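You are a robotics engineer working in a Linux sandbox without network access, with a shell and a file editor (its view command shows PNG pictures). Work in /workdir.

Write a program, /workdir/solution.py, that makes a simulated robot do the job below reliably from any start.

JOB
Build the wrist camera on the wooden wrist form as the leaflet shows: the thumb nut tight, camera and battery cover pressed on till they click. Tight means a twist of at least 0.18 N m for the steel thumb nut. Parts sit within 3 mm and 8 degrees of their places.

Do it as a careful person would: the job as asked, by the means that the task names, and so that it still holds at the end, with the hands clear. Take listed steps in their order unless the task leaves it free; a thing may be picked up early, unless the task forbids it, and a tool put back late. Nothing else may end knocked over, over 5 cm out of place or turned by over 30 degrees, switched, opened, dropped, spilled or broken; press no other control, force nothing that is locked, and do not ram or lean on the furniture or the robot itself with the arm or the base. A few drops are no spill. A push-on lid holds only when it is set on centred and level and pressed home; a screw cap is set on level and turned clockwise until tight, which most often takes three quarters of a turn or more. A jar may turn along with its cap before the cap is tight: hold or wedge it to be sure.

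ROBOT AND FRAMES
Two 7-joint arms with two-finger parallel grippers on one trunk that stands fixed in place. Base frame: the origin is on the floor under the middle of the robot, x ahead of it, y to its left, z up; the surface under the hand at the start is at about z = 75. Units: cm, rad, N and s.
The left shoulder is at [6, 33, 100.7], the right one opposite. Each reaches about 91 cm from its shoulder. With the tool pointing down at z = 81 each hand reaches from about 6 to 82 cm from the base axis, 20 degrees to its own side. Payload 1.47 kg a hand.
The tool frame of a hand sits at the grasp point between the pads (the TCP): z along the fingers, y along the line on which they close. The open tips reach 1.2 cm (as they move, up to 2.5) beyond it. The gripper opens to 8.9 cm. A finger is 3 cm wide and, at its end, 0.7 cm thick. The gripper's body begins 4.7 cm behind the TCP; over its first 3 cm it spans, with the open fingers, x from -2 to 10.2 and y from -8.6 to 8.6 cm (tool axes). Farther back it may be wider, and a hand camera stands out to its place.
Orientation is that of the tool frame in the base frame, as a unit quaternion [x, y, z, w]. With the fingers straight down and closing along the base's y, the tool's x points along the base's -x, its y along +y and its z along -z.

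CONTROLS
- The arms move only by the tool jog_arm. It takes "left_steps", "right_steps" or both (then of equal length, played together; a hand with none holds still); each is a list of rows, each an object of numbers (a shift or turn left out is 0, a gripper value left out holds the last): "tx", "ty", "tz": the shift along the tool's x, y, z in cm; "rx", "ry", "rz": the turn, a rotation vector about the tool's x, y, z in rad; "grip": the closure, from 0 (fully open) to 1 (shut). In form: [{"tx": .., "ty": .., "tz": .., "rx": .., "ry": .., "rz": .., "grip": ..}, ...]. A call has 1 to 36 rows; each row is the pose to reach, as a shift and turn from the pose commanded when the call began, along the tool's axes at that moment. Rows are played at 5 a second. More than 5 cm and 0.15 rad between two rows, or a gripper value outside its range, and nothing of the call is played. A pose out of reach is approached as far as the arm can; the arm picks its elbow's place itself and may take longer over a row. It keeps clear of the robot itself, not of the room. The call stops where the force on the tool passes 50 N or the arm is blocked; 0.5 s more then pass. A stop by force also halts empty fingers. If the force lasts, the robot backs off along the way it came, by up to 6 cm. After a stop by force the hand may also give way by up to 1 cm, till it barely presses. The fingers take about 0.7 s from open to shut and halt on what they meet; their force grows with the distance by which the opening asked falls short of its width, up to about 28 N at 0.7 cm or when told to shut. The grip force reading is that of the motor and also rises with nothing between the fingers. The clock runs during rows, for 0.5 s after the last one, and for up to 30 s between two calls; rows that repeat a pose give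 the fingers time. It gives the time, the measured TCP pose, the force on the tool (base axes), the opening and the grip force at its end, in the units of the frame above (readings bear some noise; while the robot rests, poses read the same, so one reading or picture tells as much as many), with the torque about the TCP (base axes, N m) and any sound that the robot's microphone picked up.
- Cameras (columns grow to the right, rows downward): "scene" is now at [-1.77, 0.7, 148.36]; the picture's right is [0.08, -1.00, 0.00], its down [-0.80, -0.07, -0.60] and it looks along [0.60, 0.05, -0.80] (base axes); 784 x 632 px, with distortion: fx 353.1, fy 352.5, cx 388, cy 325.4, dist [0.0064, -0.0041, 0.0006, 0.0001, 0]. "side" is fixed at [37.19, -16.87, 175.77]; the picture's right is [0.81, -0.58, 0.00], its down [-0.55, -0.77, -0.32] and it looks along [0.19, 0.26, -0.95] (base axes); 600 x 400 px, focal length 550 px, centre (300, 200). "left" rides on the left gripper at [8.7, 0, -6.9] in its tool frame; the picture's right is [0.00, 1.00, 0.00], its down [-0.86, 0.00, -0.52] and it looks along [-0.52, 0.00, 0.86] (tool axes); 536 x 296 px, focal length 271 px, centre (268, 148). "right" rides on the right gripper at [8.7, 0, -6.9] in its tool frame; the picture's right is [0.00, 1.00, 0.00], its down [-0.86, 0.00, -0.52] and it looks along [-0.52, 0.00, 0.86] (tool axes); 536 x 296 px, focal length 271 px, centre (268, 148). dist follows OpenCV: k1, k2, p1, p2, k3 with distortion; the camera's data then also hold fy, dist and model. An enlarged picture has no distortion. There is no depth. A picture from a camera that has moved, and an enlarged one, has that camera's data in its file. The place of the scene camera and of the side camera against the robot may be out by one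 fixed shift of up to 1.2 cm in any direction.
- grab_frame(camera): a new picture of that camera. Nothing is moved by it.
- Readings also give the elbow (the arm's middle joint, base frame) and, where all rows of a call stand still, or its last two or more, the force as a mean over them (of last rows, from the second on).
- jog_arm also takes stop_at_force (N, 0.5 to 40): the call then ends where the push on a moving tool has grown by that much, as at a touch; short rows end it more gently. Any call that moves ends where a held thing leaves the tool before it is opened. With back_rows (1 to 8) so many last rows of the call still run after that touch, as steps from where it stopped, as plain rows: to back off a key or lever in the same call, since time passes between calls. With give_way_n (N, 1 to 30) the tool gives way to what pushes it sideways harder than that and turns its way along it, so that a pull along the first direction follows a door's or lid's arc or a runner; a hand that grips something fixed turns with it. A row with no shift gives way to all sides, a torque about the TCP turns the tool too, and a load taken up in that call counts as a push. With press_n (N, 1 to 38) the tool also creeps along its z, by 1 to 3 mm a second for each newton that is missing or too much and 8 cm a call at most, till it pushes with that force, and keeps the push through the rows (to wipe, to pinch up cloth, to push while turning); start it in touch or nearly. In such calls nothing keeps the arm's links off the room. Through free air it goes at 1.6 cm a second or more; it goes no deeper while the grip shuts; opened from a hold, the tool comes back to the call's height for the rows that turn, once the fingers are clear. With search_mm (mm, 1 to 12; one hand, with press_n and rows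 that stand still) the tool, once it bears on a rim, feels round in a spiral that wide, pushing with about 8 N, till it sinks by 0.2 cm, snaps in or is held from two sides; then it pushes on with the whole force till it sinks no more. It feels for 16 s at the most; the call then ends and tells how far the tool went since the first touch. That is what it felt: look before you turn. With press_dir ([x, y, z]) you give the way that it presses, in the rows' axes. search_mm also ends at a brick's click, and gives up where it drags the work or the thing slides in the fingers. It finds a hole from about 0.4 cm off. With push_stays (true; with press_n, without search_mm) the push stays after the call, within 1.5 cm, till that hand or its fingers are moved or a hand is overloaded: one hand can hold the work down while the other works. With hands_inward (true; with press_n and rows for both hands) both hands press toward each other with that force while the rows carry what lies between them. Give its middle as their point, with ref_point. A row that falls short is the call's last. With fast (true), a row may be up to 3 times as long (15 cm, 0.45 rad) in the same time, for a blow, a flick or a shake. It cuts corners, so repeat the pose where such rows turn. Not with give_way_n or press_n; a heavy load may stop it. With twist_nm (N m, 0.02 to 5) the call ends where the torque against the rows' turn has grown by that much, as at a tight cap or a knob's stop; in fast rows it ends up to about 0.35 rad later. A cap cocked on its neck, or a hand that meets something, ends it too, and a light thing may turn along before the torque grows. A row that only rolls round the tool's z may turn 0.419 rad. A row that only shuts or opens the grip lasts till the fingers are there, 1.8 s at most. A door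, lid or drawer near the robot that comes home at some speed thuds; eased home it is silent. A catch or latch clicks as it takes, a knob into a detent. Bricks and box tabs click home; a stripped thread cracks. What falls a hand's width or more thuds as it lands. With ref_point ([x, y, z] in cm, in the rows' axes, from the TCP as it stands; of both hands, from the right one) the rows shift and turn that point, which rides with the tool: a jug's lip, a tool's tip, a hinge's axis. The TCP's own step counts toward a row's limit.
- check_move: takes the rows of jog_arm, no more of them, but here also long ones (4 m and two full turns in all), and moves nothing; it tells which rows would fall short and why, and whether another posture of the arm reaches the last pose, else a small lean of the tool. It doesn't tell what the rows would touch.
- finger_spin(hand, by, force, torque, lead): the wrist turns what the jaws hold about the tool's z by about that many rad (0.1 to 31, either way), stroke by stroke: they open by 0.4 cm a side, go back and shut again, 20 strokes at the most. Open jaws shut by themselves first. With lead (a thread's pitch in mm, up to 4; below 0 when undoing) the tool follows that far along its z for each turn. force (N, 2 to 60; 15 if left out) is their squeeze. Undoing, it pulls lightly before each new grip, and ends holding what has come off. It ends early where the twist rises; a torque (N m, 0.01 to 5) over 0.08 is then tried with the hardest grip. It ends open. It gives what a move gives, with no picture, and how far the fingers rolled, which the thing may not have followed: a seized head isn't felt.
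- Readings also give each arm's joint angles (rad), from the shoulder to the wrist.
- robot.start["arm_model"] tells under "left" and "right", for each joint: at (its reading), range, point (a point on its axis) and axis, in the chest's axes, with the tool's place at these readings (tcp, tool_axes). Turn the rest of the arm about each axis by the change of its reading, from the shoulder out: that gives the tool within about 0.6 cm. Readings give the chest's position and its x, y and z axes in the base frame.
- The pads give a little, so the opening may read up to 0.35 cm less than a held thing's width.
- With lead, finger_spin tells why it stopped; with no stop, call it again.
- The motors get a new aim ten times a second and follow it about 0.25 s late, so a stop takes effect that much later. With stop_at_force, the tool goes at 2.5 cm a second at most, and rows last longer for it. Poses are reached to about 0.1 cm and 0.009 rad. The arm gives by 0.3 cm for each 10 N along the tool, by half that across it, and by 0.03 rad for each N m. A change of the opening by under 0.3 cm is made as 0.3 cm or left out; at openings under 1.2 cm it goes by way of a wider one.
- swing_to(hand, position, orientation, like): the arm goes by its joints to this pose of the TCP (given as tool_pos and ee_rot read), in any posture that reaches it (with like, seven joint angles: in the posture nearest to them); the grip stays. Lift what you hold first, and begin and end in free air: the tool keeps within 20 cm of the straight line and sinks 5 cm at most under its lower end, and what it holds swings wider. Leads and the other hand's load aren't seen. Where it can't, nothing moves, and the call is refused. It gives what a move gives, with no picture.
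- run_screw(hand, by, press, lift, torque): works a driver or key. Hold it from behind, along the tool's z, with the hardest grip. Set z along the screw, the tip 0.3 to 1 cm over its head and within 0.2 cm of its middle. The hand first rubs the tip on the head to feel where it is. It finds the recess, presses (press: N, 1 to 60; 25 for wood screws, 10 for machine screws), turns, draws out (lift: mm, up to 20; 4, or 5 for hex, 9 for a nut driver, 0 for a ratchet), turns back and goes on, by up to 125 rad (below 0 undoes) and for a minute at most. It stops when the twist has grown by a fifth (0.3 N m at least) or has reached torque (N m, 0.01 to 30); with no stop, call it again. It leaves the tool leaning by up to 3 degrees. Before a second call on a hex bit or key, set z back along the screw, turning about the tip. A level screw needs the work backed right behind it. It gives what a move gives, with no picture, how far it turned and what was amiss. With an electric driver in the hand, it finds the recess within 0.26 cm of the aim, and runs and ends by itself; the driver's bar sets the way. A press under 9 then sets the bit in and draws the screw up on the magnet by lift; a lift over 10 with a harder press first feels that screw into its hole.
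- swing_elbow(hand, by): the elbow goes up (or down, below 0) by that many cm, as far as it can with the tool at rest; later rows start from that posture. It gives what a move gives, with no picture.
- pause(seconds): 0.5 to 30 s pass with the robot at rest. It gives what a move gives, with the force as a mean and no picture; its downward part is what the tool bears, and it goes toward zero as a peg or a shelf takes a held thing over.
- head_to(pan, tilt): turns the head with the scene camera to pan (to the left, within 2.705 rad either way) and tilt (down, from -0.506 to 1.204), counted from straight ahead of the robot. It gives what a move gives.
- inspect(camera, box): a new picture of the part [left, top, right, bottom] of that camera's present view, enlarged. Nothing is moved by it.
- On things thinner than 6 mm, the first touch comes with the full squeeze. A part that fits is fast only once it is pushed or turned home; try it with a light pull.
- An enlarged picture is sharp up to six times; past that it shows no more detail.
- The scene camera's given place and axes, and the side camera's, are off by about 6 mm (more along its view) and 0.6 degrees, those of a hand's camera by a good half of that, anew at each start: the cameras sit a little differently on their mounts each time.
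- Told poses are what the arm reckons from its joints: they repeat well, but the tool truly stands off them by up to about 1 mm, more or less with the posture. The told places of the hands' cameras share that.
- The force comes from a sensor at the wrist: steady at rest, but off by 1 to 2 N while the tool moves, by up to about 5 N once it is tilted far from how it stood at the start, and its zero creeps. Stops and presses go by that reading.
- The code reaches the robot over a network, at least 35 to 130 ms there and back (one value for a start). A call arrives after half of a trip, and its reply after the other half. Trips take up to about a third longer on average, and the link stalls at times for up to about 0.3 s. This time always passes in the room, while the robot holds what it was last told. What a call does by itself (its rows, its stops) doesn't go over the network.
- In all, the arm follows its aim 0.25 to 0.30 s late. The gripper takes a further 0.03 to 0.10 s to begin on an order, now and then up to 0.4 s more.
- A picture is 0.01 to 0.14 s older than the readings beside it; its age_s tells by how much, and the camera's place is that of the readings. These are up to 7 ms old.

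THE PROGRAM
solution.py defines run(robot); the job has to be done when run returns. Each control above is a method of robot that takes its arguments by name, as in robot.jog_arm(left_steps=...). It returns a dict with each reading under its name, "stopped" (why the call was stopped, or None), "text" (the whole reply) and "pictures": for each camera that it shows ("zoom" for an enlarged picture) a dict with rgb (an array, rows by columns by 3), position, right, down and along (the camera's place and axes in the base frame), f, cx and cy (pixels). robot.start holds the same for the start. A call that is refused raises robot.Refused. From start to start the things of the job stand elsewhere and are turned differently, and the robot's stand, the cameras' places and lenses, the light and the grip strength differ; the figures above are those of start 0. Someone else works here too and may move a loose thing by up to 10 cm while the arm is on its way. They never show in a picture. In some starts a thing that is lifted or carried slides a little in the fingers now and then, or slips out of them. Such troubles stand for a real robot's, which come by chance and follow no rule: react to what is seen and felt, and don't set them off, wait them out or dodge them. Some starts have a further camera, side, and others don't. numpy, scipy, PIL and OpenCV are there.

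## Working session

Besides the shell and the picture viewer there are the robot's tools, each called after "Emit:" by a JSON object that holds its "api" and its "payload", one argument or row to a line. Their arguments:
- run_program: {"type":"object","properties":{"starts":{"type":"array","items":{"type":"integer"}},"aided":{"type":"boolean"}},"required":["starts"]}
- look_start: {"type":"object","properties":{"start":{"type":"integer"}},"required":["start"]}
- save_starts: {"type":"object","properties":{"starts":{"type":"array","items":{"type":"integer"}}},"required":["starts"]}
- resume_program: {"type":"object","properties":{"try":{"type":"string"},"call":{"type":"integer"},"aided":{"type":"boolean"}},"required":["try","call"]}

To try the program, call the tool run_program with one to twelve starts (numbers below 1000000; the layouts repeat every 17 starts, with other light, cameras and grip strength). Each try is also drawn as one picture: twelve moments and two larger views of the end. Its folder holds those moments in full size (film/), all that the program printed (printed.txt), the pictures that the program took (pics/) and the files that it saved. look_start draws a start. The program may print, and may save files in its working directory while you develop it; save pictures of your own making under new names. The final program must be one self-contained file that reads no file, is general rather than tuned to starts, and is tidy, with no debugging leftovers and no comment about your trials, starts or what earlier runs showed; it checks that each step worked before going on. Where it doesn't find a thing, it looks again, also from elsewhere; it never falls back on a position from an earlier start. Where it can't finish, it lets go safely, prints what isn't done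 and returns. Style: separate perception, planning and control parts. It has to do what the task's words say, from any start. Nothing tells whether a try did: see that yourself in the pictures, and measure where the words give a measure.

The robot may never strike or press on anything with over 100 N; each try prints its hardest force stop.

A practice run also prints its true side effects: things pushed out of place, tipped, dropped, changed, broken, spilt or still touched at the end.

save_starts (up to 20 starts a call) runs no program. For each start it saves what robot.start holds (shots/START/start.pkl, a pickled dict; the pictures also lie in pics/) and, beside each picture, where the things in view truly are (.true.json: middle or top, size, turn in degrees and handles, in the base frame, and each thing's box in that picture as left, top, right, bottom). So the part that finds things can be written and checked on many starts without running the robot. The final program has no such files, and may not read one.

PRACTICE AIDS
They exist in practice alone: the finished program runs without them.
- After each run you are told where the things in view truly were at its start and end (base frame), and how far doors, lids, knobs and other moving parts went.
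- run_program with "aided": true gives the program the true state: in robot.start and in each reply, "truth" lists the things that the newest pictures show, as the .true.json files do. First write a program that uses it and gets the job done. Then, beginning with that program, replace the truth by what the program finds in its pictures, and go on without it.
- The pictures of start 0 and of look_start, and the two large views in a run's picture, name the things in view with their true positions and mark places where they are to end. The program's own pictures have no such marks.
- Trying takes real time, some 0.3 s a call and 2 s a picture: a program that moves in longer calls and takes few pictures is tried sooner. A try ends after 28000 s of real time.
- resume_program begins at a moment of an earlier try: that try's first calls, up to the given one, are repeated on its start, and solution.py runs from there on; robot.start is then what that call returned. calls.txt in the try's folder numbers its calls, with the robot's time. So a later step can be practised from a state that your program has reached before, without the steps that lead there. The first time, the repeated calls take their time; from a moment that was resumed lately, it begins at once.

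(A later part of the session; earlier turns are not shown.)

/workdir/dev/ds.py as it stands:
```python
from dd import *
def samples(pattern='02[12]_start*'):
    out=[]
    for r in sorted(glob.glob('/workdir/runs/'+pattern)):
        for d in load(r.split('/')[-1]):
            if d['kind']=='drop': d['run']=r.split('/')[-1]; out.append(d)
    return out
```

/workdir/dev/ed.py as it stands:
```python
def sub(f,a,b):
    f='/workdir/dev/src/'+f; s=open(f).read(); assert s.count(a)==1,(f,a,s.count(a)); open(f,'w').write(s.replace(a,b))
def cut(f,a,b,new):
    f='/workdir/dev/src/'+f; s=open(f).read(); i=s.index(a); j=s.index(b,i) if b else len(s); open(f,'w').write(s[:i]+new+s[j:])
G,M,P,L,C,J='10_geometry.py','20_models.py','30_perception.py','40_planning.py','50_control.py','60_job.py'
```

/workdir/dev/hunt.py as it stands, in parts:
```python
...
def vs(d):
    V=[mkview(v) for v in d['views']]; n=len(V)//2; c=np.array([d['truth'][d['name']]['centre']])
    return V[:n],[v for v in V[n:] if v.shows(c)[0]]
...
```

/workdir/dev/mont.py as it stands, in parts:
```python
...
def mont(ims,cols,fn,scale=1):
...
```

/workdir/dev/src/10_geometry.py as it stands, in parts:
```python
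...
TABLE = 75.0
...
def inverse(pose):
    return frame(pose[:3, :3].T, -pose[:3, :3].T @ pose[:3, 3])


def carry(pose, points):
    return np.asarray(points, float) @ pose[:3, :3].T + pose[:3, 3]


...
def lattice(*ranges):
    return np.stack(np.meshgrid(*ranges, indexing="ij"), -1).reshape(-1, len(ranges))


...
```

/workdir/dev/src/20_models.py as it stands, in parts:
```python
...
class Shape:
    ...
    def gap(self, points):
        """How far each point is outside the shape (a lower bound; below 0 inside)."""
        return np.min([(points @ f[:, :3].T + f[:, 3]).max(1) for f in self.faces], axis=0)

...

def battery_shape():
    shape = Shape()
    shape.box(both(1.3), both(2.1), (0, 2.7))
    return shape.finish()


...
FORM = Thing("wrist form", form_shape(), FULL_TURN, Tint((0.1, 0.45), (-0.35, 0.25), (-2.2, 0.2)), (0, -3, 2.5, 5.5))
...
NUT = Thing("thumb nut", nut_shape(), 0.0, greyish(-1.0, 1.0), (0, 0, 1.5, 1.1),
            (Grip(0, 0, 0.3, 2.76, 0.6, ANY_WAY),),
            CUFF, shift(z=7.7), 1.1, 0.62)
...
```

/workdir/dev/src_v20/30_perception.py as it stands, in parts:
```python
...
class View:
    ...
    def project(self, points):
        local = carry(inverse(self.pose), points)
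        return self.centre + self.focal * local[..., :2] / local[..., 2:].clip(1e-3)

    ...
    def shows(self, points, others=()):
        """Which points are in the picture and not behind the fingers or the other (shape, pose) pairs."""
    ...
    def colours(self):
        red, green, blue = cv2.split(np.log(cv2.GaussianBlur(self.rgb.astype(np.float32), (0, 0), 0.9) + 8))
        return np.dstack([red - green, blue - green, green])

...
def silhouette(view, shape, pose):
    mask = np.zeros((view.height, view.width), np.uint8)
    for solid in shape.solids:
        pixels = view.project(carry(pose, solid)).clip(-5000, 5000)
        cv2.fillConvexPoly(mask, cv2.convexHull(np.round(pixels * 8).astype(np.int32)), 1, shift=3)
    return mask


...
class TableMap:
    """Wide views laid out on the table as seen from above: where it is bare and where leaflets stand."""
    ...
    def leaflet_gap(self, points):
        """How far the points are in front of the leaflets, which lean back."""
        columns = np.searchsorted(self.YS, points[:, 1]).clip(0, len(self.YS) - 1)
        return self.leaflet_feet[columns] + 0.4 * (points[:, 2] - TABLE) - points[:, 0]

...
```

View /workdir/start0/pics/000_scene.png

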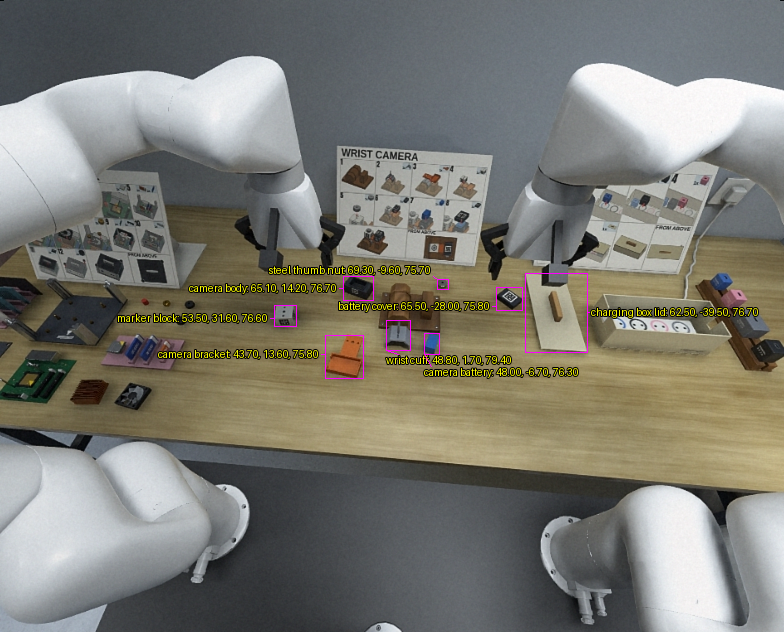

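```bash
cd /workdir/dev; cat trace.py; cat rect.py; cat dv.py; cat tl.py; cat sm.sh; cat show.py; ls /workdir/runs | tail -30; OMP_NUM_THREADS=1 python3 - <<'P'
from ds import *
for i,d in enumerate(samples()):
    t=d['truth'][d['name']]
    print(i,d['run'][:12],d['tag'],d['name'].split()[-1],t['tilt'],np.round(t['centre'],1),'moved',np.round(np.linalg.norm((np.array(t['centre'])-d['place'])[:2]),1),len(d['views'])//2)
P
```

```text
# ---------------- dev trace ----------------
import time as _time, pickle as _pickle, traceback as _tb
np.set_printoptions(precision=3,suppress=True,linewidth=200)
_LOG=open('log.txt','w'); _T0=_time.time(); _TRUTH={}; _IMS=[]; _STATE={'t':0,'n':0}
def _log(*a):
    _LOG.write(f"[{_STATE['n']:4d} {_STATE['t']:6.1f}] "+' '.join(str(x) for x in a)+'\n'); _LOG.flush()
_TN={'marker block':MARKER,'camera battery':BATTERY,'battery cover':COVER,'steel thumb nut':NUT,'wrist cuff':CUFF,'camera bracket':BRACKET,'camera body':BODY}
def _ps(T): return f"({T[0,3]:.2f},{T[1,3]:.2f},{T[2,3]:.2f} yaw{np.degrees(heading(T)):.1f} tilt{np.degrees(tilt(T)):.1f})"
def _tr(th):
    t=_TRUTH.get(th)
    return '' if t is None else f" truth c{t['centre']} yaw{t['yaw']} tilt{t['tilt']} z{t['foot_top_z']}"
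def _ov(view,items,label,others=()):
    im=view.rgb.copy()
    for k,(sh,T) in enumerate(items):
        _,px,_,_=visible_edges(view,sh,T,others)
        for u in px: cv2.circle(im,(int(round(u[0]*4)),int(round(u[1]*4))),2,[(0,255,0),(255,0,255),(0,255,255)][k%3],-1,shift=2)
    cv2.putText(im,f"{_STATE['n']} {label}",(4,14),0,.45,(255,255,0),1)
    cv2.imwrite(f"ov_{len(_IMS):03d}.jpg",im[...,::-1],[1,90]); _IMS.append(label)
    return len(_IMS)-1
class _Robot:
    def __init__(s,r): s._r=r; s.start=r.start; s.Refused=r.Refused
    def __getattr__(s,name):
        f=getattr(s._r,name)
        def g(**k):
            r=f(**k); _STATE['n']+=1; _STATE['t']=r.get('t',_STATE['t'])
            for t in r.get('truth') or []:
                if t['name'] in _TN: _TRUTH[_TN[t['name']]]=t
            if name not in('grab_frame','inspect'):
                h=k.get('hand') or ('left' if 'left_steps' in k else 'right')
                rows=k.get(h+'_steps'); opts={a:b for a,b in k.items() if not a.endswith('steps') and a not in('hand','like','position','orientation')}
                extra=[l for l in r['text'].split('\n') if l and not l.startswith(('t:','left_','right_','chest','head ','left joints','right joints'))]
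                if opts or extra or r['stopped'] or VERBOSE:
                    _log('  ',name,h,len(rows) if rows else '',opts,'->',r[h+'_tool_pos'],'w',r[h+'_width'],'F',r[h+'_force'],'M',r[h+'_ft_torque'],'q',np.round(r[h+'_joint angles'],2) if VERBOSE else '',extra,'STOP' if r['stopped'] else '')
            return r
        return g
VERBOSE=True
def _wrap(cls,name,after=None,before=None):
    f=getattr(cls,name)
    def g(self,*a,**k):
        if before: before(self,*a,**k)
        try: r=f(self,*a,**k)
        except Setback as e:
            
            if not hasattr(e,'_l'): e._l=1; _log('SETBACK in',name,e)
            raise
        if after: after(self,r,*a,**k)
        return r
    setattr(cls,name,g)
_wrap(Job,'search',lambda s,r,w,*a,**k:[_log('found',t.name,_ps(s.scene.poses[t]) if t in s.scene.poses else None,_tr(t)) for t in w],lambda s,w,*a,**k:_log('search',[t.name for t in w],f'real {_time.time()-_T0:.0f}'))
_wrap(Job,'sight',lambda s,r,arm,w,S:_log('sightings',[(t.name.split()[-1],round(float(a),2),p[:2,3].round().tolist()) for a,t,p in S if a>.45],len(S)))
_wrap(Job,'grasp',None,lambda s,arm,t:_log('PICK',t.part.name,t.hand,t.part.grips.index(t.grip),'seat' if t.onto_seat else 'relay',_ps(t.target),f'real {_time.time()-_T0:.0f}'))
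_wrap(Job,'locate',lambda s,r,arm,p:_log('locate',p.name,_ps(s.scene.poses[p]),_tr(p)))
_wrap(Job,'insert',lambda s,r,arm,t:_log('insert height',round(s.scene.poses[t.part][2,3]-s.scene.seat(t.part)[2,3],2),_tr(t.part)))
_wrap(Job,'build'); _wrap(Job,'let_go'); _wrap(Job,'calibrate_camera')
_wrap(Scene,'misfit',lambda s,r,p,T:_log('misfit',p.name,np.round(r,3)))
_DUMP=[]
def _vd(v): return dict(rgb=cv2.imencode('.png',v.rgb)[1],f=v.focal,c=v.centre,told=v.told,corr=v.camera.correction,tc=v.camera.table_colour,op=v._op,load=[(_nm(sh),T) for sh,T in v.blockers[1:]])
_vi=View.__init__
def _vinit(s,p,c,o): _vi(s,p,c,o); s._op=o
View.__init__=_vinit
def _nm(shape): return next((t.name for t in (FORM,*PARTS) if t.shape is shape),'?')
def _dump(kind,views,**k):
    with open('dump.pkl','ab') as f: _pickle.dump(dict(kind=kind,n=_STATE['n'],views=[_vd(v) for v in views],truth={t.name:v for t,v in _TRUTH.items()},**k),f)
_fit=fit_pose
def fit_pose(shape,guess,views,others=(),*a,**k):
    r=_fit(shape,guess,views,others,*a,**k)
    import sys
    who=sys._getframe(1).f_code.co_name
    if who not in('best','recognise','fit_held','fit_assembly','<listcomp>','<genexpr>'):
        th=next((t for t in (FORM,*PARTS) if t.shape is shape),None); nm=th.name if th else '?'
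        i=_ov(views[-1],[(shape,r.pose)],f'{who} {nm} {r.support:.2f}',others)
        _log(f'fit[{who}] ov{i}',nm,_ps(r.pose),f'sup {r.support:.2f} seen {r.seen:.2f} moved',untwist(inverse(guess)@r.pose),_tr(th))
        _dump(who,views,name=nm,pose=r.pose,others=[(_nm(sh),T) for sh,T in others])
    return r
_fh=fit_held
def fit_held(shape,guess,view,*a,**k):
    r=_fh(shape,guess,view,*a,**k); th=next(t for t in PARTS if t.shape is shape)
    i=_ov(view,[(shape,r.pose)],f'held {th.name} {r.support:.2f}'); b=inverse(view.tool)
    d=np.r_[carry(b@r.pose,shape.middle)-carry(b@guess,shape.middle),untwist(b@r.pose@inverse(b@guess))[3:]]
    _log(f'held ov{i}',th.name,_ps(r.pose),f'sup {r.support:.2f} slid',d,'SLID' if np.abs(d*[1,1,1,3,3,3]).max()>.12 else '',_tr(th))
    _dump('held',[view],name=th.name,guess=guess,pose=r.pose); return r
_fa=fit_assembly
def fit_assembly(poses,views,others):
    r=_fa(poses,views,others); allp=[(t.shape,f.pose) for t,f in r.items()]
    i=[_ov(v,allp,'assembly',allp+list(others)) for v in views]; F=inverse(r[FORM].pose)
    _log(f'assembly ov{i}',_ps(r[FORM].pose),f'{r[FORM].support:.2f}',' | '.join(f"{t.name.split()[-1]} {(F@f.pose)[:2,3]} {np.degrees(heading(F@f.pose)):.1f} s{f.support:.2f}/{f.seen:.1f}" for t,f in r.items() if t is not FORM))
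    _dump('assembly',views,poses={t.name:f.pose for t,f in r.items()},guess={t.name:p for t,p in poses.items()},others=[(_nm(sh),T) for sh,T in others]); return r
_cal=calibrate
def calibrate(camera,shape,pose,views):
    r=_cal(camera,shape,pose,views)
    _dump('cal',views,pose=r.pose)
    _log('calibrate',_ps(r.pose),f'sup {r.support:.2f}',untwist(camera.correction)); return r
_run=run
def run(robot):
    try: _run(_Robot(robot))
    except Exception: _log(_tb.format_exc()); print('CRASH',_tb.format_exc()[-200:])
    _log('end',f'real {_time.time()-_T0:.0f}',' | '.join(t.name.split()[-1]+_tr(t) for t in PARTS))
from ds import *
def rectify(v,T,o,u,w,su,sw,px=60):
    U,W=np.meshgrid(np.arange(-su,su,1/px),np.arange(sw,-sw,-1/px))
    P=np.array(o)+U[...,None]*np.array(u)+W[...,None]*np.array(w)
    return cv2.remap(v.rgb,v.project(carry(T,P)).astype(np.float32),None,cv2.INTER_CUBIC)
import glob,pickle,time,sys
for f in sorted(glob.glob('/workdir/dev/src/*.py')): exec(compile(open(f).read(),f,'exec'))
from mont import mont
np.set_printoptions(precision=2,suppress=True,linewidth=170)
TN=dict(marker='marker block',battery='camera battery',cover='battery cover',nut='steel thumb nut',cuff='wrist cuff',bracket='camera bracket',body='camera body')
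def true_pose(n,t):
    off={'bracket':(3.77,0),'body':(0,-0.335)}.get(n,(0,0))
    return upright(t['centre'][0],t['centre'][1],t['foot_top_z'][0],np.radians(t['yaw']))@shift(-off[0],-off[1],0)
def overlay(view,items,others=()):
    im=view.rgb.copy()
    for k,(sh,T) in enumerate(items):
        if T is None: continue
        _,px,_,_=visible_edges(view,sh,T,others)
        for u in px: cv2.circle(im,(int(round(u[0]*4)),int(round(u[1]*4))),3,[(0,255,0),(255,0,255),(0,255,255)][k%3],-1,shift=2)
    return im
import pickle,sys,numpy as np
def load(run):
    D=[]
    with open(f'/workdir/runs/{run}/dump.pkl','rb') as f:
        while True:
            try: D.append(pickle.load(f))
            except EOFError: return D
if __name__=='__main__':
  for run in sys.argv[1:]:
    print(run); last=None
    for d in load(run):
        if d['kind']=='cal': print('form',d['pose'][:2,3].round(2))
        s=' | '.join(f"{k.split()[-1]} {t['centre'][0]:.2f},{t['centre'][1]:.2f} y{t['yaw']:.1f} t{t['tilt']:.1f}" for k,t in d['truth'].items() if t['foot_top_z'][0]>77 and k in('wrist cuff','camera bracket','marker block') and t['foot_top_z'][0]<{'wrist cuff':77.3,'camera bracket':81.3,'marker block':81.8}[k])
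        if s!=last: print(d['n'],d['kind'],d.get('name',''),s)
        last=s
#!/bin/bash
# sm.sh RUN... : compact summary
for r in "$@"; do echo "== $r"; grep -h "SETBACK\|SLID\|insert height\|misfit\|end real\|calibrate\|Traceback" ../runs/$r/log.txt | sed -E 's/ truth c.*//; s/^\[ *([0-9]+) +[0-9.]+\]/\1/; s/\([^)]*\) sup/sup/' | cut -c1-120 | paste -sd';' ; done
from hunt import *
S=samples(); R=pickle.load(open('hunt.pkl','rb')); ims=[]
for i in map(int,sys.argv[1:]):
    d=S[i]; V=vs(d)[1]; others=[(BY[n].shape,T) for n,T in d['poses'].items()]
    for v in (V[0],V[len(V)//2],V[-1]):
        im=overlay(v,[(BY[d['name']].shape,R[i])],others); cv2.putText(im,str(i),(4,14),0,.5,(255,255,0),1); ims.append(im[:,60:476])
mont(ims,6 if len(ims)>9 else 3,'../pics/m1.png',.8 if len(ims)>9 else 1)
018_start3
018_start4
018_start5
018_start6
018_start8
018_start9
019_start3
019_start4
020_start10
020_start11
020_start12
020_start3
020_start5
020_start6
020_start8
020_start9
021_start0
021_start1
021_start13
021_start14
021_start2
021_start7
022_start15
022_start16
022_start17
022_start18
022_start19
022_start20
022_start21
022_start22
0 021_start0 A0 nut 180 [ 43.5 -13.3  75.7] moved 4.7 5
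1 021_start0 A0 cuff 112 [40.4  8.5 76.9] moved 7.0 5
2 021_start13 A0 battery 180 [ 46.1 -13.8  76.3] moved 11.2 5
3 021_start13 A0 bracket 0 [ 34.6 -20.4  75.8] moved 1.5 5
4 021_start13 A0 block 90 [44.4 17.9 77.2] moved 8.4 5
5 021_start13 A0 nut 0 [36.4  1.4 75.7] moved 1.4 5
6 021_start14 A0 nut 90 [20.8 -9.1 76.4] moved 23.1 5
7 021_start14 A0 cuff 90 [40.8 -2.6 77.2] moved 15.3 5
8 021_start14 A0 body 90 [ 45.8 -10.6  77. ] moved 10.9 5
9 021_start14 A0 block 0 [42.9 18.1 76.6] moved 3.9 5
10 021_start14 A0 bracket 0 [ 35.2 -20.6  75.8] moved 0.9 5
11 021_start2 A0 bracket 0 [40.   6.5 75.8] moved 6.7 5
12 021_start2 A0 body 90 [ 57.  -11.7  77. ] moved 5.9 5
13 021_start2 A0 block 0 [42.3 -5.7 76.6] moved 12.3 5
14 021_start2 A0 nut 0 [ 43.3 -12.1  75.7] moved 3.2 5
15 021_start2 A0 cover 180 [46.1 26.5 75.8] moved 11.2 5
16 021_start2 A0 battery 90 [61.3 19.2 76.3] moved 15.2 5
17 021_start7 A0 block 0 [45.9 24.2 76.6] moved 9.3 5
18 021_start7 A0 cover 180 [39.2 -4.  75.8] moved 7.7 5
19 022_start15 B6 cover 0 [71.4 -4.2 75.8] moved 9.4 5
20 022_start16 B3 body 0 [60.9 -9.7 84.6] moved 0.4 5
21 022_start16 B3 battery 81 [ 66.6 -10.5  84.9] moved 1.0 5
22 022_start16 B3 cover 0 [47.  -6.  75.8] moved 3.5 5
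23 022_start17 B0 cuff 58 [58.8 -3.1 81.1] moved 2.5 5
24 022_start17 B0 bracket 12 [49.4 -1.3 76.5] moved 9.4 5
25 022_start17 B0 nut 0 [ 54.5 -12.8  75.7] moved 12.7 5
26 022_start17 B0 body 180 [67.2 17.6 76.7] moved 13.2 5
27 022_start17 B0 cover 0 [41.5 -3.1 75.8] moved 5.9 5
28 022_start18 B4 battery 90 [57.6 -4.5 83. ] moved 2.2 5
29 022_start18 B4 cover 180 [ 50.7 -18.8  75.8] moved 11.8 5
30 022_start19 B0 cuff 23 [63.5  7.9 83. ] moved 0.1 5
31 022_start19 B0 bracket 39 [70.  -0.6 79.3] moved 5.7 5
32 022_start19 B0 body 0 [ 52.7 -16.   76.7] moved 7.8 5
33 022_start19 B0 cover 162 [54.7 -3.2 76.4] moved 11.4 5
34 022_start20 B3 nut 180 [58.9 -3.4 81.3] moved 3.1 5
35 022_start20 B3 body 0 [ 60.7 -11.8  84.6] moved 0.1 5
36 022_start20 B3 battery 0 [61.5 -8.3 84.2] moved 0.1 5
37 022_start20 B3 cover 0 [41.9 -7.8 75.8] moved 5.1 5
38 022_start21 B5 cover 180 [ 76.6 -14.7  75.8] moved 10.9 5
39 022_start22 B2 nut 180 [63.6  5.4 82.4] moved 2.8 5
40 022_start22 B2 body 0 [64.7  2.  84.6] moved 0.5 5
41 022_start22 B2 cover 180 [53.1 -1.5 75.8] moved 13.3 5
```

```bash
cd /workdir/dev
python3 - <<'P'
from ed import *
sub(M,"def battery_shape():","BODY_FRONT = lattice(np.linspace(-1.7, 1.7, 25), [-3.49], np.linspace(0.4, 2.9, 19))\n\n\ndef battery_shape():")
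P
cat > vote.py <<'P'
from hunt import *
def stray_places(part, views, known, table):
    points = lattice(np.arange(14., 100), np.arange(-50., 50), TABLE + np.array([1.0, 2.2]))
    if FORM in known: points = np.r_[points, carry(known[FORM], lattice(np.arange(-9., 10), np.arange(-14., 9), np.arange(3.4, 14, 1.2)))]
    gaps = np.min([thing.shape.gap(carry(inverse(pose), points)) for thing, pose in known.items()], axis=0)
    points = points[(gaps > 0.4) & ((gaps < 3) | (points[:, 2] < TABLE + 3)) & (table.leaflet_gap(points) > -1)]
    others = [(thing.shape, pose) for thing, pose in known.items()]
    alike = [(thing.shape, pose) for thing, pose in known.items() if thing.tint.red == part.tint.red]
    votes, voters = np.zeros(len(points)), np.zeros(len(points))
    for view in views:
        open_ = np.all([silhouette(view, *b) == 0 for b in view.blockers + alike], axis=0)
        open_ = cv2.erode(open_.astype(np.uint8), np.ones((5, 5), np.uint8))
        sums = cv2.integral(np.dstack([open_, open_ * view.tinted(part.tint)]))
        shown = view.shows(points, others)
        pixels = view.project(points[shown])
        scale = view.focal / carry(inverse(view.pose), points[shown])[:, 2:]
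        def share(radius):
            (x0, y0), (x1, y1) = (np.round(pixels + side * radius * scale).astype(int).clip(0, (view.width, view.height)).T for side in (-1, 1))
            area, tinted = (sums[y1, x1] - sums[y0, x1] - sums[y1, x0] + sums[y0, x0]).T
            return area / (2 * radius * scale[:, 0]) ** 2, tinted / np.maximum(area, 1)
        say, inner = share(RI*part.spot[3])
        outer = share(part.shape.radius + 1.5)[1]
        votes[shown] += say * (inner - KO*outer)
        voters[shown] += say
    scores = votes / (voters + V0)
    out=[]
    while scores.max() > 0.08 and len(out)<12:
        place = points[scores.argmax()]
        out.append((scores.max(), place))
        scores[np.linalg.norm(points - place, axis=1) < part.shape.radius + 0.5] = 0
    return out
RI=.8;KO=1.0;V0=.7
def job(i):
    d=S[i]; th=BY[d['name']]; t=d['truth'][d['name']]; W,V=vs(d); c=np.array(t['centre'])
    T=TableMap(); T.leaflet_feet=d['feet']; t0=time.time()
    o=stray_places(th,W,{BY[n]:P for n,P in d['poses'].items()},T)
    e=[np.linalg.norm(p-c) for s,p in o]; k=next((j for j,x in enumerate(e) if x<th.shape.radius),None)
    rest=[s for j,(s,p) in enumerate(o) if e[j]>th.shape.radius*1.5]
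    return f"{i} {th.name.split()[-1]} t{t['tilt']} seen{sum(v.shows(c[None])[0] for v in W)} rank{k} "+(f"s{o[k][0]:.2f} err{o[k][1]-c}" if k is not None else '')+f" other{np.array(rest[:3])} {time.time()-t0:.1f}s"
if __name__=='__main__':
    import multiprocessing as mp
    cv2.setNumThreads(1); S=samples()
    with mp.Pool(2) as p: print('\n'.join(p.map(job,range(len(S)))))
P
OMP_NUM_THREADS=1 python3 vote.py
```

```text
0 nut t180 seen5 rank0 s0.62 err[0.5 0.3 0.3] other[0.39 0.39 0.34] 0.1s
1 cuff t112 seen5 rank0 s0.68 err[ 1.6 -1.5  0.3] other[0.43 0.37 0.35] 0.1s
2 battery t180 seen3 rank0 s0.68 err[-1.1  0.8  0.9] other[] 0.2s
3 bracket t0 seen5 rank0 s0.67 err[ 2.4 -1.6  0.2] other[] 0.1s
4 block t90 seen4 rank0 s0.57 err[-0.4  0.1  0. ] other[0.37 0.35 0.34] 0.1s
5 nut t0 seen5 rankNone  other[0.38 0.36 0.36] 0.1s
6 nut t90 seen3 rank0 s0.49 err[0.2 0.1 0.8] other[0.39 0.37 0.35] 0.2s
7 cuff t90 seen3 rank0 s0.53 err[-0.8 -3.4 -1.2] other[0.41 0.37 0.37] 0.1s
8 body t90 seen4 rank0 s0.62 err[-1.8 -0.4 -1. ] other[0.45 0.36 0.33] 0.1s
9 block t0 seen5 rank0 s0.62 err[ 0.1 -0.1  0.6] other[0.35 0.33 0.3 ] 0.1s
10 bracket t0 seen5 rank0 s0.66 err[ 1.8 -2.4  0.2] other[] 0.1s
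11 bracket t0 seen4 rank0 s0.64 err[-2.   1.5  0.2] other[] 0.2s
12 body t90 seen4 rank0 s0.59 err[ 0.  -2.3  0.2] other[0.34 0.34 0.32] 0.1s
13 block t0 seen4 rank0 s0.60 err[-0.3 -0.3  0.6] other[0.37 0.34 0.33] 0.1s
14 nut t0 seen5 rank0 s0.60 err[-0.3  0.1  0.3] other[0.43 0.43 0.42] 0.1s
15 cover t180 seen4 rank0 s0.62 err[-0.1 -0.5  1.4] other[0.54 0.47 0.39] 0.1s
16 battery t90 seen3 rank0 s0.59 err[-1.3 -0.2 -0.3] other[] 0.1s
17 block t0 seen5 rank0 s0.59 err[ 0.1 -0.2  0.6] other[0.33 0.33 0.31] 0.1s
18 cover t180 seen5 rank0 s0.63 err[0.8 0.  0.2] other[0.56 0.46 0.45] 0.1s
19 cover t0 seen4 rank0 s0.64 err[-0.4  0.2  0.2] other[0.42 0.37 0.35] 0.2s
20 body t0 seen5 rank0 s0.68 err[-1.54 -0.42  0.91] other[0.41 0.4  0.38] 0.2s
21 battery t81 seen5 rank0 s0.71 err[-0.24  0.34  0.61] other[0.14 0.14 0.13] 0.1s
22 cover t0 seen5 rank0 s0.65 err[0.  0.  0.2] other[0.5  0.42 0.4 ] 0.1s
23 cuff t58 seen5 rank0 s0.75 err[-0.22  2.17 -0.3 ] other[0.46 0.41 0.4 ] 0.2s
24 bracket t12 seen4 rank0 s0.69 err[ 1.6 -2.7  0.7] other[0.09] 0.1s
25 nut t0 seen4 rankNone  other[0.42 0.41 0.4 ] 0.1s
26 body t180 seen4 rank0 s0.66 err[-0.2  0.4  0.5] other[0.36 0.35 0.33] 0.1s
27 cover t0 seen5 rank0 s0.61 err[-0.5  0.1  1.4] other[0.57 0.47 0.46] 0.1s
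28 battery t90 seen5 rank0 s0.51 err[ 0.91 -0.4   1.34] other[] 0.2s
29 cover t180 seen4 rank0 s0.63 err[0.3 0.8 1.4] other[0.45 0.44 0.39] 0.1s
30 cuff t23 seen5 rank0 s0.76 err[ 0.02 -0.88 -0.99] other[0.5  0.46 0.39] 0.2s
31 bracket t39 seen4 rank0 s0.63 err[ 2.  -0.4 -3.3] other[] 0.1s
32 body t0 seen4 rank0 s0.61 err[1.3 1.  0.5] other[0.36 0.33 0.29] 0.1s
33 cover t162 seen4 rank0 s0.64 err[-0.7  0.2  0.8] other[0.51 0.5  0.48] 0.1s
34 nut t180 seen5 rank0 s0.57 err[-0.52  0.43  0.66] other[0.5  0.46 0.41] 0.2s
35 body t0 seen5 rank0 s0.65 err[-1.26 -0.16  0.96] other[0.42 0.37 0.36] 0.2s
36 battery t0 seen5 rank0 s0.72 err[-0.09  0.35  1.36] other[0.25 0.14 0.12] 0.2s
37 cover t0 seen5 rank0 s0.67 err[-0.9 -0.2  0.2] other[0.53 0.38 0.37] 0.1s
38 cover t180 seen4 rank0 s0.63 err[-0.6  0.7  0.2] other[0.4  0.35 0.33] 0.2s
39 nut t180 seen5 rankNone  other[0.48 0.46 0.41] 0.2s
40 body t0 seen5 rank0 s0.65 err[1.82 0.07 0.95] other[0.39 0.35 0.31] 0.1s
41 cover t180 seen3 rank0 s0.65 err[-0.1 -0.5  0.2] other[0.43 0.3  0.28] 0.1s
```

```bash
cd /workdir/dev; OMP_NUM_THREADS=1 python3 - <<'P'
from vote import *
S=samples(); ims=[]
for i in (5,25,39):
    d=S[i]; W,V=vs(d); c=np.array(d['truth'][d['name']]['centre'])
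    for v in V[:4]:
        im=v.rgb.copy(); u=v.project(c).astype(int); 
        m=v.tinted(NUT.tint); im2=im.copy(); im2[m]=(0,255,0)
        print(i,v.colours[u[1]-20,u[0]-20]-v.camera.table_colour)
        ims+= [im[:,120:416],im2[:,120:416]]
mont(ims,8,'../pics/m1.png',.6)
P
```

```text
5 [-0.1   0.3   0.38]
5 [-0.12  0.32 -0.07]
5 [-0.11  0.31  0.38]
5 [-0.1   0.3   0.39]
25 [-0.15  0.37 -0.3 ]
25 [-0.15  0.37 -0.51]
25 [-0.14  0.35 -0.23]
25 [-0.15  0.38 -0.42]
39 [-0.12  0.35 -0.13]
39 [-0.11  0.36 -0.99]
39 [-0.11  0.33  0.18]
39 [-0.15  0.34  0.4 ]
```

View /workdir/pics/m1.png

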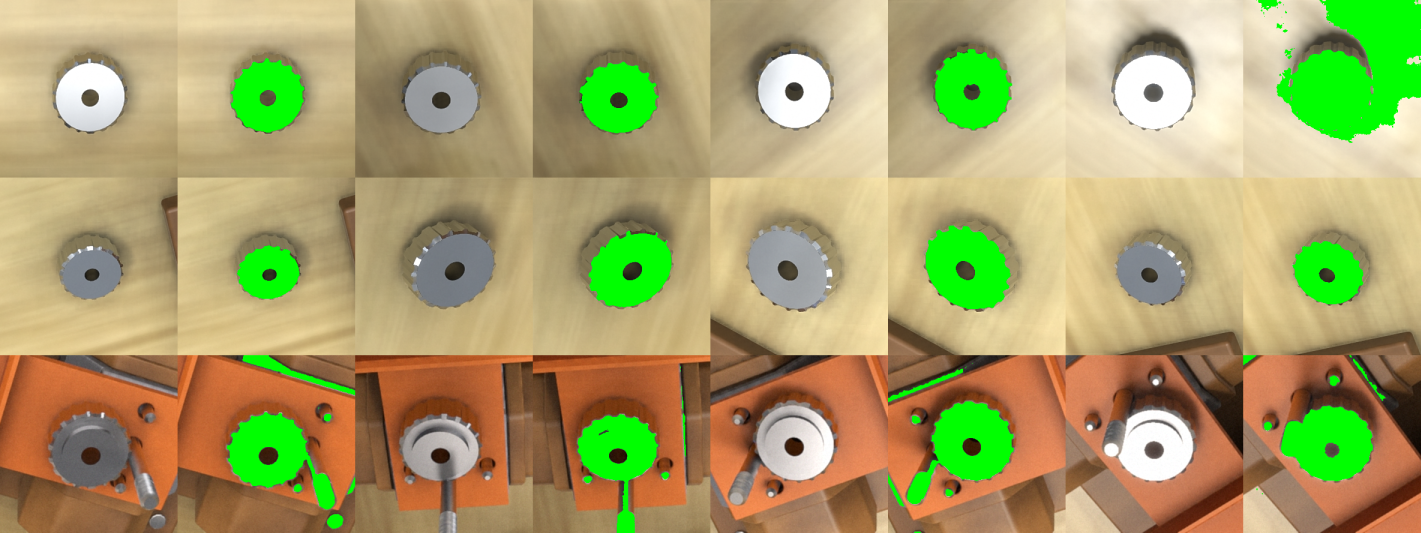

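```bash
cd /workdir/dev; python3 - <<'P'
s=open('vote.py').read()
s=s.replace("""        open_ = np.all([silhouette(view, *b) == 0 for b in view.blockers + alike], axis=0)
        open_ = cv2.erode(open_.astype(np.uint8), np.ones((5, 5), np.uint8))
""","""        open_ = np.ones((view.height, view.width), np.uint8)
        for thing, pose in sorted(known.items(), key=lambda entry: entry[1][2, 3]):
            open_[silhouette(view, thing.shape, pose) > 0] = thing.tint.red != part.tint.red
        open_ = cv2.erode(open_ * (1 - silhouette(view, *view.blockers[0])), np.ones((5, 5), np.uint8))
""")
s=s.replace("        votes[shown] +=","        if DBG is not None and shown.any():\n            j=np.linalg.norm(points[shown]-DBG,axis=1).argmin(); print(points[shown][j],say[j],inner[j],outer[j])\n        votes[shown] +=").replace("RI=.8;","DBG=None;RI=.8;")
open('vote.py','w').write(s)
P
OMP_NUM_THREADS=1 python3 - <<'P'
import vote
from vote import *
vote.S=S=samples()
for i in (5,25,39,34):
    vote.DBG=np.array(S[i]['truth'][S[i]['name']]['centre'])+(0,0,.5); print(vote.job(i))
P
```

```text
[36.  1. 76.] 1.046224886468893 0.76953125 0.1646090534979424
[36.  1. 76.] 0.9978171550020831 0.7205882352941176 0.14818295739348372
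[36.  1. 76.] 0.9609609709165025 0.93359375 0.18526785714285715
[36.  1. 76.] 0.9557336533256013 1.0 0.5027223230490018
[36.  1. 76.] 1.0207778383570039 0.98046875 0.3724279835390947
5 nut t0 seen5 rankNone  other[0.38 0.36 0.36] 0.1s
[ 54. -13.  76.] 0.9964417423840192 0.7218934911242604 0.13728395061728396
[ 54. -13.  76.] 1.0251602432311742 0.7993079584775087 0.1569872958257713
[ 48. -16.  76.] 0.7344398485577751 0.0 0.0
[ 54. -13.  76.] 1.0430430037523704 0.847953216374269 0.1718667371760973
[ 54. -13.  76.] 1.0332925232812424 0.7476190476190476 0.15077051228654728
25 nut t0 seen4 rankNone  other[0.42 0.41 0.4 ] 0.1s
[63.5   5.04 83.15] 1.0303818432489729 0.8254847645429363 0.13126491646778043
[63.5   5.04 83.15] 1.024738458036527 0.9275 0.11681248522109246
[63.5   5.04 83.15] 0.9646170818499472 0.93 0.1590505767524401
[63.5   5.04 83.15] 1.0022605648002068 0.8223140495867769 0.16790905702571748
[63.5   5.04 83.15] 0.9972736928910789 0.7875 0.1432788374205268
39 nut t180 seen5 rank0 s0.63 err[-0.1  -0.36  0.75] other[0.48 0.46 0.41] 0.2s
[59.38 -2.96 81.96] 0.9832341053976987 0.7710526315789473 0.22176
[59.38 -2.96 81.96] 0.9933720389969852 0.9 0.19658575620165378
[59.38 -2.96 81.96] 0.7551465055907297 0.9669117647058824 0.23276190476190475
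[59.38 -2.96 81.96] 0.6487739411728431 0.7909836065573771 0.1774133432724562
[59.38 -2.96 81.96] 0.9852266841588457 0.7397660818713451 0.21585325908942024
34 nut t180 seen5 rank0 s0.57 err[-0.52  0.43  0.66] other[0.5  0.46 0.41] 0.2s
```

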